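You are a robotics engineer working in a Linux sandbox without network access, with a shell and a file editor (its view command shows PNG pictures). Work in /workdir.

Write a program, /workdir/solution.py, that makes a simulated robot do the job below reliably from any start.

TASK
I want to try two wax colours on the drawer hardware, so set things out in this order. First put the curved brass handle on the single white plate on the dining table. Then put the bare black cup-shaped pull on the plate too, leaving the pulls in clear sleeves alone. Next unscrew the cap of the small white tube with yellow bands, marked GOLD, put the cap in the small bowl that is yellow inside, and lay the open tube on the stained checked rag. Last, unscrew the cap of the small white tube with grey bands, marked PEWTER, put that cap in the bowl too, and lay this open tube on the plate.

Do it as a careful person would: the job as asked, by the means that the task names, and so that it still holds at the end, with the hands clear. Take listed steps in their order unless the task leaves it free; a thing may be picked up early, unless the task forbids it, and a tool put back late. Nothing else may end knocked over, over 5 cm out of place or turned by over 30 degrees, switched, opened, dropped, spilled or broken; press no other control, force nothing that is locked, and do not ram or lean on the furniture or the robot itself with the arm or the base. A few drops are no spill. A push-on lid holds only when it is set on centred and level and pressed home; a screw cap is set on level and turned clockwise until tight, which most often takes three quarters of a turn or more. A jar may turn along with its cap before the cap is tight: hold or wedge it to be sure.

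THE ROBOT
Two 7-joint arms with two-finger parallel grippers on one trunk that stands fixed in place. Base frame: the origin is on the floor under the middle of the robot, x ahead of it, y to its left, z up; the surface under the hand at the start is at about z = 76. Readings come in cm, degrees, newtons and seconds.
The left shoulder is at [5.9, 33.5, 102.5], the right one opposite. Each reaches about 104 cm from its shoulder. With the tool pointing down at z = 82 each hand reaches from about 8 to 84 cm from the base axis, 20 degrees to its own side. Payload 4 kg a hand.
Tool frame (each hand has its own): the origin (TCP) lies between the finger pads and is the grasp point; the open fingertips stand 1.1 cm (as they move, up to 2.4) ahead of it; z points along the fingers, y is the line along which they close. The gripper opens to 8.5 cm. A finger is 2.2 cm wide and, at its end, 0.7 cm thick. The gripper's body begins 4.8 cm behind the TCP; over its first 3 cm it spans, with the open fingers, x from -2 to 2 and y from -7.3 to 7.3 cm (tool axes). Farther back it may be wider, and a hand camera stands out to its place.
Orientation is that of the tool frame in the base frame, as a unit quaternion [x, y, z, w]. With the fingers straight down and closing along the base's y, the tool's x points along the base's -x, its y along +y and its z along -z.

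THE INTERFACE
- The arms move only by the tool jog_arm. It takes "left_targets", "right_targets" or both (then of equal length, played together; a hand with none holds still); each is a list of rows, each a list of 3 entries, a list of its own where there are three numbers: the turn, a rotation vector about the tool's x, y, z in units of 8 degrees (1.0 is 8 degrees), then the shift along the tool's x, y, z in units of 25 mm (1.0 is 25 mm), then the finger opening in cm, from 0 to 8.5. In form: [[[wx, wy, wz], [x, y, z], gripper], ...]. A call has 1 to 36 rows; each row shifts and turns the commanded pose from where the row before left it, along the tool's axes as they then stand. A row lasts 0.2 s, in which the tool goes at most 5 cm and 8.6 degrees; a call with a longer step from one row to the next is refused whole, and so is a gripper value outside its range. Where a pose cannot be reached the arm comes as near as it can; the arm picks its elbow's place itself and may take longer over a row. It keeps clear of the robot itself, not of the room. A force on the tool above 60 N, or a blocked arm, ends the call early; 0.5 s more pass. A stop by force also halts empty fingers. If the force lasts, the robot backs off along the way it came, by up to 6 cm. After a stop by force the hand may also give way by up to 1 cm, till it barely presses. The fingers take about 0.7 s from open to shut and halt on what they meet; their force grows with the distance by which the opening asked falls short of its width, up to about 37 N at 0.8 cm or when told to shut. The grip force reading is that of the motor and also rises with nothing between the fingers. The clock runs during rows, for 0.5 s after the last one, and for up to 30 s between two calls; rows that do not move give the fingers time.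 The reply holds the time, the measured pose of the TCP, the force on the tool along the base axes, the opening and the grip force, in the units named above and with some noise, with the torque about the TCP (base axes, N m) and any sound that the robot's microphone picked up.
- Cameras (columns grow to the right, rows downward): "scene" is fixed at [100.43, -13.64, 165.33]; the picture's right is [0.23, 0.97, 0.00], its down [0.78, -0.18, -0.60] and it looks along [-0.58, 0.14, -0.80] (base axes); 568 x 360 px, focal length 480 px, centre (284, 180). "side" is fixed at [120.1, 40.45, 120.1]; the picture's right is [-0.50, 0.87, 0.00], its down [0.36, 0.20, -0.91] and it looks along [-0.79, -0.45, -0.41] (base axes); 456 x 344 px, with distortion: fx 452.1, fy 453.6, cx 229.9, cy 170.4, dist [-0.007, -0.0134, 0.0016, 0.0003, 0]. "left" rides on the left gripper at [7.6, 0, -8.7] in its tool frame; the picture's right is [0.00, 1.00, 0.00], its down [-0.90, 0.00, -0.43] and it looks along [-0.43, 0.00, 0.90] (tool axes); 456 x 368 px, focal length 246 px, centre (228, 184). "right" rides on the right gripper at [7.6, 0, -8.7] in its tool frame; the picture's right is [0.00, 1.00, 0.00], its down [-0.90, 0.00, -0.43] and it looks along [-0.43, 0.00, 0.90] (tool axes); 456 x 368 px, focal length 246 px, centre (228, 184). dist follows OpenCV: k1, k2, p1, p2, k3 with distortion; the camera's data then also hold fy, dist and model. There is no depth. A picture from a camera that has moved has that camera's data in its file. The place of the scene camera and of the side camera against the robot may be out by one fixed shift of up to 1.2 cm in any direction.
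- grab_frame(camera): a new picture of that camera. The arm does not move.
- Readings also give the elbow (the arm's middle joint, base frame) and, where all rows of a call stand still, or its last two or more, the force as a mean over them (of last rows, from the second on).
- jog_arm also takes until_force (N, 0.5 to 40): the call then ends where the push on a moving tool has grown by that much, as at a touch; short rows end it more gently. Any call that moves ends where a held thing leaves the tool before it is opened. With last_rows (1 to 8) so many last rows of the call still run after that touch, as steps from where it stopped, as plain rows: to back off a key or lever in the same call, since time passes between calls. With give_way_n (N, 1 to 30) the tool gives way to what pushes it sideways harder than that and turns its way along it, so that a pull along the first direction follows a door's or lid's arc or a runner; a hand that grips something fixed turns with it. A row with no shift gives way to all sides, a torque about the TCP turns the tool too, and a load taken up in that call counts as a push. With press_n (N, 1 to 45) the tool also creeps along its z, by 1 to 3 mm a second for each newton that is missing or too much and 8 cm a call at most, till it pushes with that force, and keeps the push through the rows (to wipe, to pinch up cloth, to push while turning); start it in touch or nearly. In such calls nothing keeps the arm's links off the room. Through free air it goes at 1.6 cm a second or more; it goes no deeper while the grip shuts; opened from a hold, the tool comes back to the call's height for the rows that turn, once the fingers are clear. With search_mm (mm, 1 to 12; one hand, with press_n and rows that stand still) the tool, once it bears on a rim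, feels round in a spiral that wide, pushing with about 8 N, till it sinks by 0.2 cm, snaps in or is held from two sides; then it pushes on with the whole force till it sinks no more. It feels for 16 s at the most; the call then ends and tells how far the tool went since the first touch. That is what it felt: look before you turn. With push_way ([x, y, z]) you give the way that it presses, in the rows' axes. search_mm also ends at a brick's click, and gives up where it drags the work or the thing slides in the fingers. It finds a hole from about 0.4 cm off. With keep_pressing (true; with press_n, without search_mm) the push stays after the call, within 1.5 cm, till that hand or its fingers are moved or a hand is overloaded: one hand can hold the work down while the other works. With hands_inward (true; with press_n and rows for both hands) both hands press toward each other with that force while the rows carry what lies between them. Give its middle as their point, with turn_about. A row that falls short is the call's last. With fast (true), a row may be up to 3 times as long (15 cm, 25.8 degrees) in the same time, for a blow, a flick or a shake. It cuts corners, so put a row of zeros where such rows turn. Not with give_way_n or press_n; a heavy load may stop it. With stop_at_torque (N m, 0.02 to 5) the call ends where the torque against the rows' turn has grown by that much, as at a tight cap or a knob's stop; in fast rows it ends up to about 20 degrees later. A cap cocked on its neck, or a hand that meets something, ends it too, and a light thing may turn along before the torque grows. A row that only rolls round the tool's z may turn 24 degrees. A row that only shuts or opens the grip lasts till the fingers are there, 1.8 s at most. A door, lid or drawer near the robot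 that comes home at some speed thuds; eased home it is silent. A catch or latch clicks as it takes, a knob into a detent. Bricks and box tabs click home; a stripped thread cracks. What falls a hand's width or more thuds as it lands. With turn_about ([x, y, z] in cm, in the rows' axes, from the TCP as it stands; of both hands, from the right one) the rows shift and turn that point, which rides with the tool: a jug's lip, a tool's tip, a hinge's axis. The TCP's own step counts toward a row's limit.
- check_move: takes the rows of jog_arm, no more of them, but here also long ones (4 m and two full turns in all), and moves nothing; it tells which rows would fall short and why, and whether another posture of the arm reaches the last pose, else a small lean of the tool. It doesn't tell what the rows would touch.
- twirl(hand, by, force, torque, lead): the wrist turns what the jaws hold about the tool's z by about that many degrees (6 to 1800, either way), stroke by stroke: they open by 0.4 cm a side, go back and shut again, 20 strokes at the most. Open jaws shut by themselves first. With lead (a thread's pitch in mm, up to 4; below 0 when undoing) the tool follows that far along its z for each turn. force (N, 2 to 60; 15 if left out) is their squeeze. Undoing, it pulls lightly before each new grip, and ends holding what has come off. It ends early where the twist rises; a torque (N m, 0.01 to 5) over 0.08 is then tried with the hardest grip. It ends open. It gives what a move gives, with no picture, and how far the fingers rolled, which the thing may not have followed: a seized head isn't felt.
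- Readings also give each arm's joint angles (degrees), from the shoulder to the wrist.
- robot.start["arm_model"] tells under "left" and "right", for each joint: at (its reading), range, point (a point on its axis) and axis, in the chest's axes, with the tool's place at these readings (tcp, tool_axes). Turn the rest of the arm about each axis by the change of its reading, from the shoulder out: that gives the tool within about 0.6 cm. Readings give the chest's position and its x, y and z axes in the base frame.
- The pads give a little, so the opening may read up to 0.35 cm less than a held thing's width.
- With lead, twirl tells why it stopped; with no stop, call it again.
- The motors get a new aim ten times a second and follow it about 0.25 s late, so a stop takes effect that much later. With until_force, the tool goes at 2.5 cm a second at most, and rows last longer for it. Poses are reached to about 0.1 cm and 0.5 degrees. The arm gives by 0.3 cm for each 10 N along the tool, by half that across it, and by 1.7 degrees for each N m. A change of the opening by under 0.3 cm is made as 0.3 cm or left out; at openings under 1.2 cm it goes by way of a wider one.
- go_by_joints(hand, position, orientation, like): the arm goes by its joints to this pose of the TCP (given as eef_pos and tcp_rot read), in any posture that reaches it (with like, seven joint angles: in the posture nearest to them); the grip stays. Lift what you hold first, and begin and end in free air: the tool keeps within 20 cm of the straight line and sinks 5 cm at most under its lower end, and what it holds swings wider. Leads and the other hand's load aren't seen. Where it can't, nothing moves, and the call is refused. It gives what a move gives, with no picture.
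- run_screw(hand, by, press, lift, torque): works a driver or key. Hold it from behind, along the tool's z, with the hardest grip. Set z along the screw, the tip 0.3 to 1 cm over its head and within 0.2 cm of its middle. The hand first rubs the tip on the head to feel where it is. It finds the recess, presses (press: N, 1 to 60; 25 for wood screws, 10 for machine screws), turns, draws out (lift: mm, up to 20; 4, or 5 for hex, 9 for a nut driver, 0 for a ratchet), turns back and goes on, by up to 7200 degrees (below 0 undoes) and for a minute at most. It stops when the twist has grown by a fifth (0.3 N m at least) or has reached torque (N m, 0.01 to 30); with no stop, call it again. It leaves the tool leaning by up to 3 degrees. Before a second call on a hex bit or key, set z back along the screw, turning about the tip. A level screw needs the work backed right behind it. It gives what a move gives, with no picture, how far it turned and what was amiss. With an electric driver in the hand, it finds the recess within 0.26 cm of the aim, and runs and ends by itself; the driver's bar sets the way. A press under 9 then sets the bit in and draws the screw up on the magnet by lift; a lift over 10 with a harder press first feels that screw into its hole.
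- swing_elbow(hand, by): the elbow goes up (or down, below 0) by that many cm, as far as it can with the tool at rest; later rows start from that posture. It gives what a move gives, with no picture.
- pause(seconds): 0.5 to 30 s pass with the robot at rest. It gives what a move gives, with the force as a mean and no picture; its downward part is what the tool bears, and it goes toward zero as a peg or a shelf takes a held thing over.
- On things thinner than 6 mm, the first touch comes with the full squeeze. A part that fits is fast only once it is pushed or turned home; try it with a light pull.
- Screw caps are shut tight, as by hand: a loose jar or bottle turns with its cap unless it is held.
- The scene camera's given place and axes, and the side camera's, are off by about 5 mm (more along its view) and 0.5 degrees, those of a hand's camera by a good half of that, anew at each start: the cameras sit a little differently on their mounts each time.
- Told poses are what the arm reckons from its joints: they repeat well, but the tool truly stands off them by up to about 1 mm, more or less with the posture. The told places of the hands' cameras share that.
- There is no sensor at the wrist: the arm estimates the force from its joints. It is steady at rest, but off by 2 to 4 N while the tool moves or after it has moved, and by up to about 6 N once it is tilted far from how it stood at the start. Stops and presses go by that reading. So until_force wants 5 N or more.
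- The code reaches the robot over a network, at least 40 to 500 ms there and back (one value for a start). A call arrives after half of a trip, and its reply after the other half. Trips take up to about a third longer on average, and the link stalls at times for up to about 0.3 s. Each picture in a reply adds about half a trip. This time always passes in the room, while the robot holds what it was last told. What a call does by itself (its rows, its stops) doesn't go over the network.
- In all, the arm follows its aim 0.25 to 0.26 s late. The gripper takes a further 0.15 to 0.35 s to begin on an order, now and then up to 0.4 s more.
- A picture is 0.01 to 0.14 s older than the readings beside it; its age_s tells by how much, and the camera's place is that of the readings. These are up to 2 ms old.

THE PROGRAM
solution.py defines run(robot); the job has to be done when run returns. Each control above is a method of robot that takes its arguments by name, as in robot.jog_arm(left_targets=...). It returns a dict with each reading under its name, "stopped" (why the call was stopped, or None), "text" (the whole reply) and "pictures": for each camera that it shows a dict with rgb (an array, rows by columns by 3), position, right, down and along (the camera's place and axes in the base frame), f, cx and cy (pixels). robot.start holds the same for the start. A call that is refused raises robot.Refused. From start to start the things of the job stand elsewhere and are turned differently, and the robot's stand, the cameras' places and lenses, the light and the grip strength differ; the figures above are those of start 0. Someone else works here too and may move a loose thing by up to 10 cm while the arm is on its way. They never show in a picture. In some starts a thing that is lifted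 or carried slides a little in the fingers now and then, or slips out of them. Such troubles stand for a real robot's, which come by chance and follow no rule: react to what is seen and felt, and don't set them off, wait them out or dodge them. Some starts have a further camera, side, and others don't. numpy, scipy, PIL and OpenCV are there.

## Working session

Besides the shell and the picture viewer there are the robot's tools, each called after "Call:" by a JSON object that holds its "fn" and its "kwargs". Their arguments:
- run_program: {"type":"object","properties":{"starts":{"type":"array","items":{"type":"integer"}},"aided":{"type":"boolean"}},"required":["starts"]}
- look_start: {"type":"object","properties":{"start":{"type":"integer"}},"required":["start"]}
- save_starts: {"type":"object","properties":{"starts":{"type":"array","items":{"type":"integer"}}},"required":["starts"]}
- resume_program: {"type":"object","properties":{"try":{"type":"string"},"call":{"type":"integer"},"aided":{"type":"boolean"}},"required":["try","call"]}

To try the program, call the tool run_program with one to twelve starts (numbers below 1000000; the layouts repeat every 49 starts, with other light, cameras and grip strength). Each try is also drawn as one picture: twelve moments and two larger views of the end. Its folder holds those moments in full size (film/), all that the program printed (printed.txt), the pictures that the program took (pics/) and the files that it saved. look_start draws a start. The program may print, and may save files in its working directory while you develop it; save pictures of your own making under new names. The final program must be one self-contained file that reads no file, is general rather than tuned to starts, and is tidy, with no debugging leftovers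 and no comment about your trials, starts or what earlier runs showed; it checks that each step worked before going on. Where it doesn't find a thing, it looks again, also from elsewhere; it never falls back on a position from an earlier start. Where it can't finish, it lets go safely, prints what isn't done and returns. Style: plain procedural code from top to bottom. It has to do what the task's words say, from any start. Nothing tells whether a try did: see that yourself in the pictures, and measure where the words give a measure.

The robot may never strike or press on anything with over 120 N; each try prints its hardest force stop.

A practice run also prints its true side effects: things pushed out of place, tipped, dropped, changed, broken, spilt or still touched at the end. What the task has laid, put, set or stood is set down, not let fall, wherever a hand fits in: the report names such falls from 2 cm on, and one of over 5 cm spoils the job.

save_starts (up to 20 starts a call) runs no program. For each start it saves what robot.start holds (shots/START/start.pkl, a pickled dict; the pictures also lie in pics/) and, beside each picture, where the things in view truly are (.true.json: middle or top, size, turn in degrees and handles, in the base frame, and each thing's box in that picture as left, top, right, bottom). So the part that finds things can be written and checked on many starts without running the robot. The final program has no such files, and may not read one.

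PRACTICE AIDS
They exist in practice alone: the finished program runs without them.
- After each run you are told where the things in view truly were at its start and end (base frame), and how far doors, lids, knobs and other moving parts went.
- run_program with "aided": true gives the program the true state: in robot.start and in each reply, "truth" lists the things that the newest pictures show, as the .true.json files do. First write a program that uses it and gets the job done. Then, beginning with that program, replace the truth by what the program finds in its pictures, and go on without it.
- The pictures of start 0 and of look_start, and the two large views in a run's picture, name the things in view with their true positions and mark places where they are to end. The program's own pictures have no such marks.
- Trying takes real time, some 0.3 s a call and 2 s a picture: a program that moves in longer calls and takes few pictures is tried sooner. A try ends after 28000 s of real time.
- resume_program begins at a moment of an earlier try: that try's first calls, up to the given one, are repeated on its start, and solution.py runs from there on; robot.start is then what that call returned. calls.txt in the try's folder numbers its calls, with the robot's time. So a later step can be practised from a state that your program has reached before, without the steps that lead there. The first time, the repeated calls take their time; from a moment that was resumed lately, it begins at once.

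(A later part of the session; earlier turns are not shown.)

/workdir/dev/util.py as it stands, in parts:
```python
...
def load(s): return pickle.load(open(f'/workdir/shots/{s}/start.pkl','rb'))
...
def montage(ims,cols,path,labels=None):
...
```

View /workdir/view/a.png

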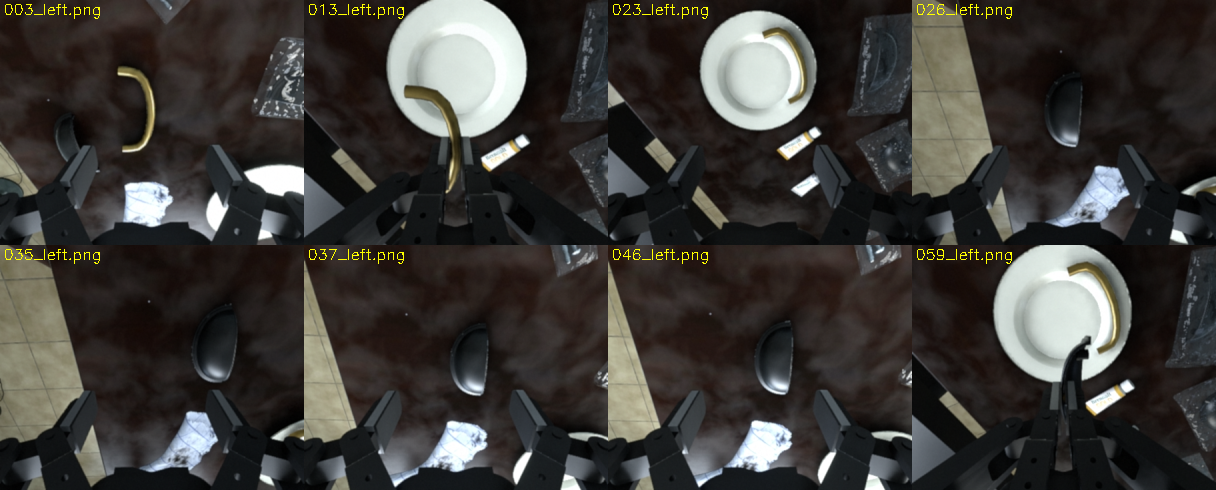

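```bash
cd /workdir/dev; python - <<'E'
from util import *
from PIL import Image
def pics(d): return [f for f in sorted(glob.glob(d+'/pics/*_left.png')) if '000_' not in f and json.load(open(f[:-3]+'json'))['position'][2]<105]
fs=pics('../runs/046_start43')[3:10]+pics('../runs/046_start47')[6:10]+pics('../runs/046_start48')[6:10]
montage([cv2.resize(np.array(Image.open(f).convert('RGB')),(228,184),interpolation=cv2.INTER_AREA) for f in fs],5,'/workdir/view/a.png',[f.split('/')[2][-2:]+' '+os.path.basename(f)[:3] for f in fs])
E
cd ..; cat dev/p1_motion.py dev/p2_vision.py dev/p3_task.py | cmp - solution.py && echo final; grep -n -i -E 'truth|pickle|open\(|imwrite|debug|trial' solution.py; grep -n 'print(' solution.py
```

```text
final
935:        print(f"Stopped: {trouble}. Not done: {', '.join(to_do)}.")
941:        print(f"The hands are not clear: {trouble}.")
```

View /workdir/view/a.png

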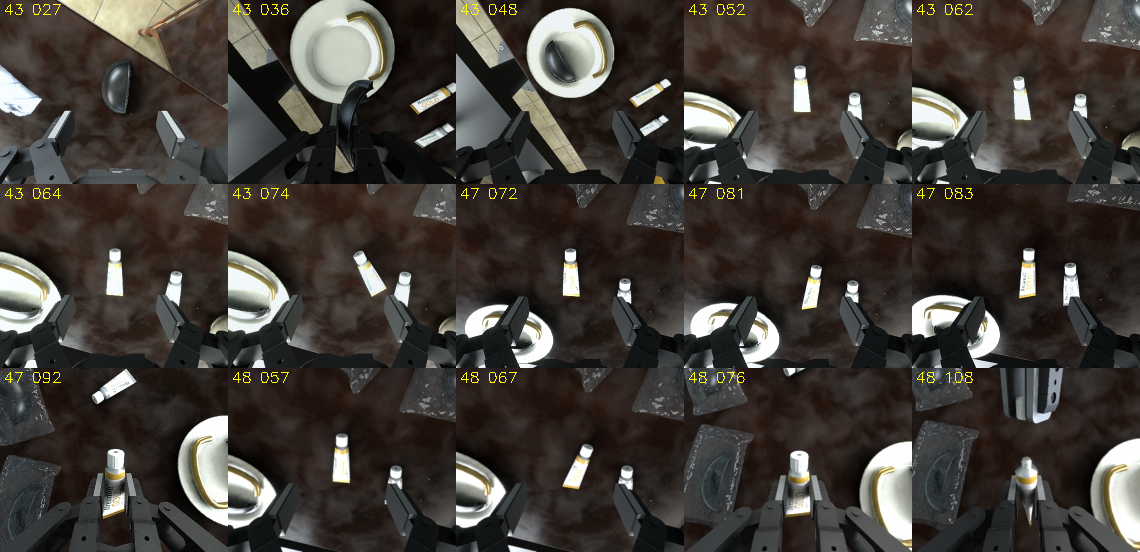

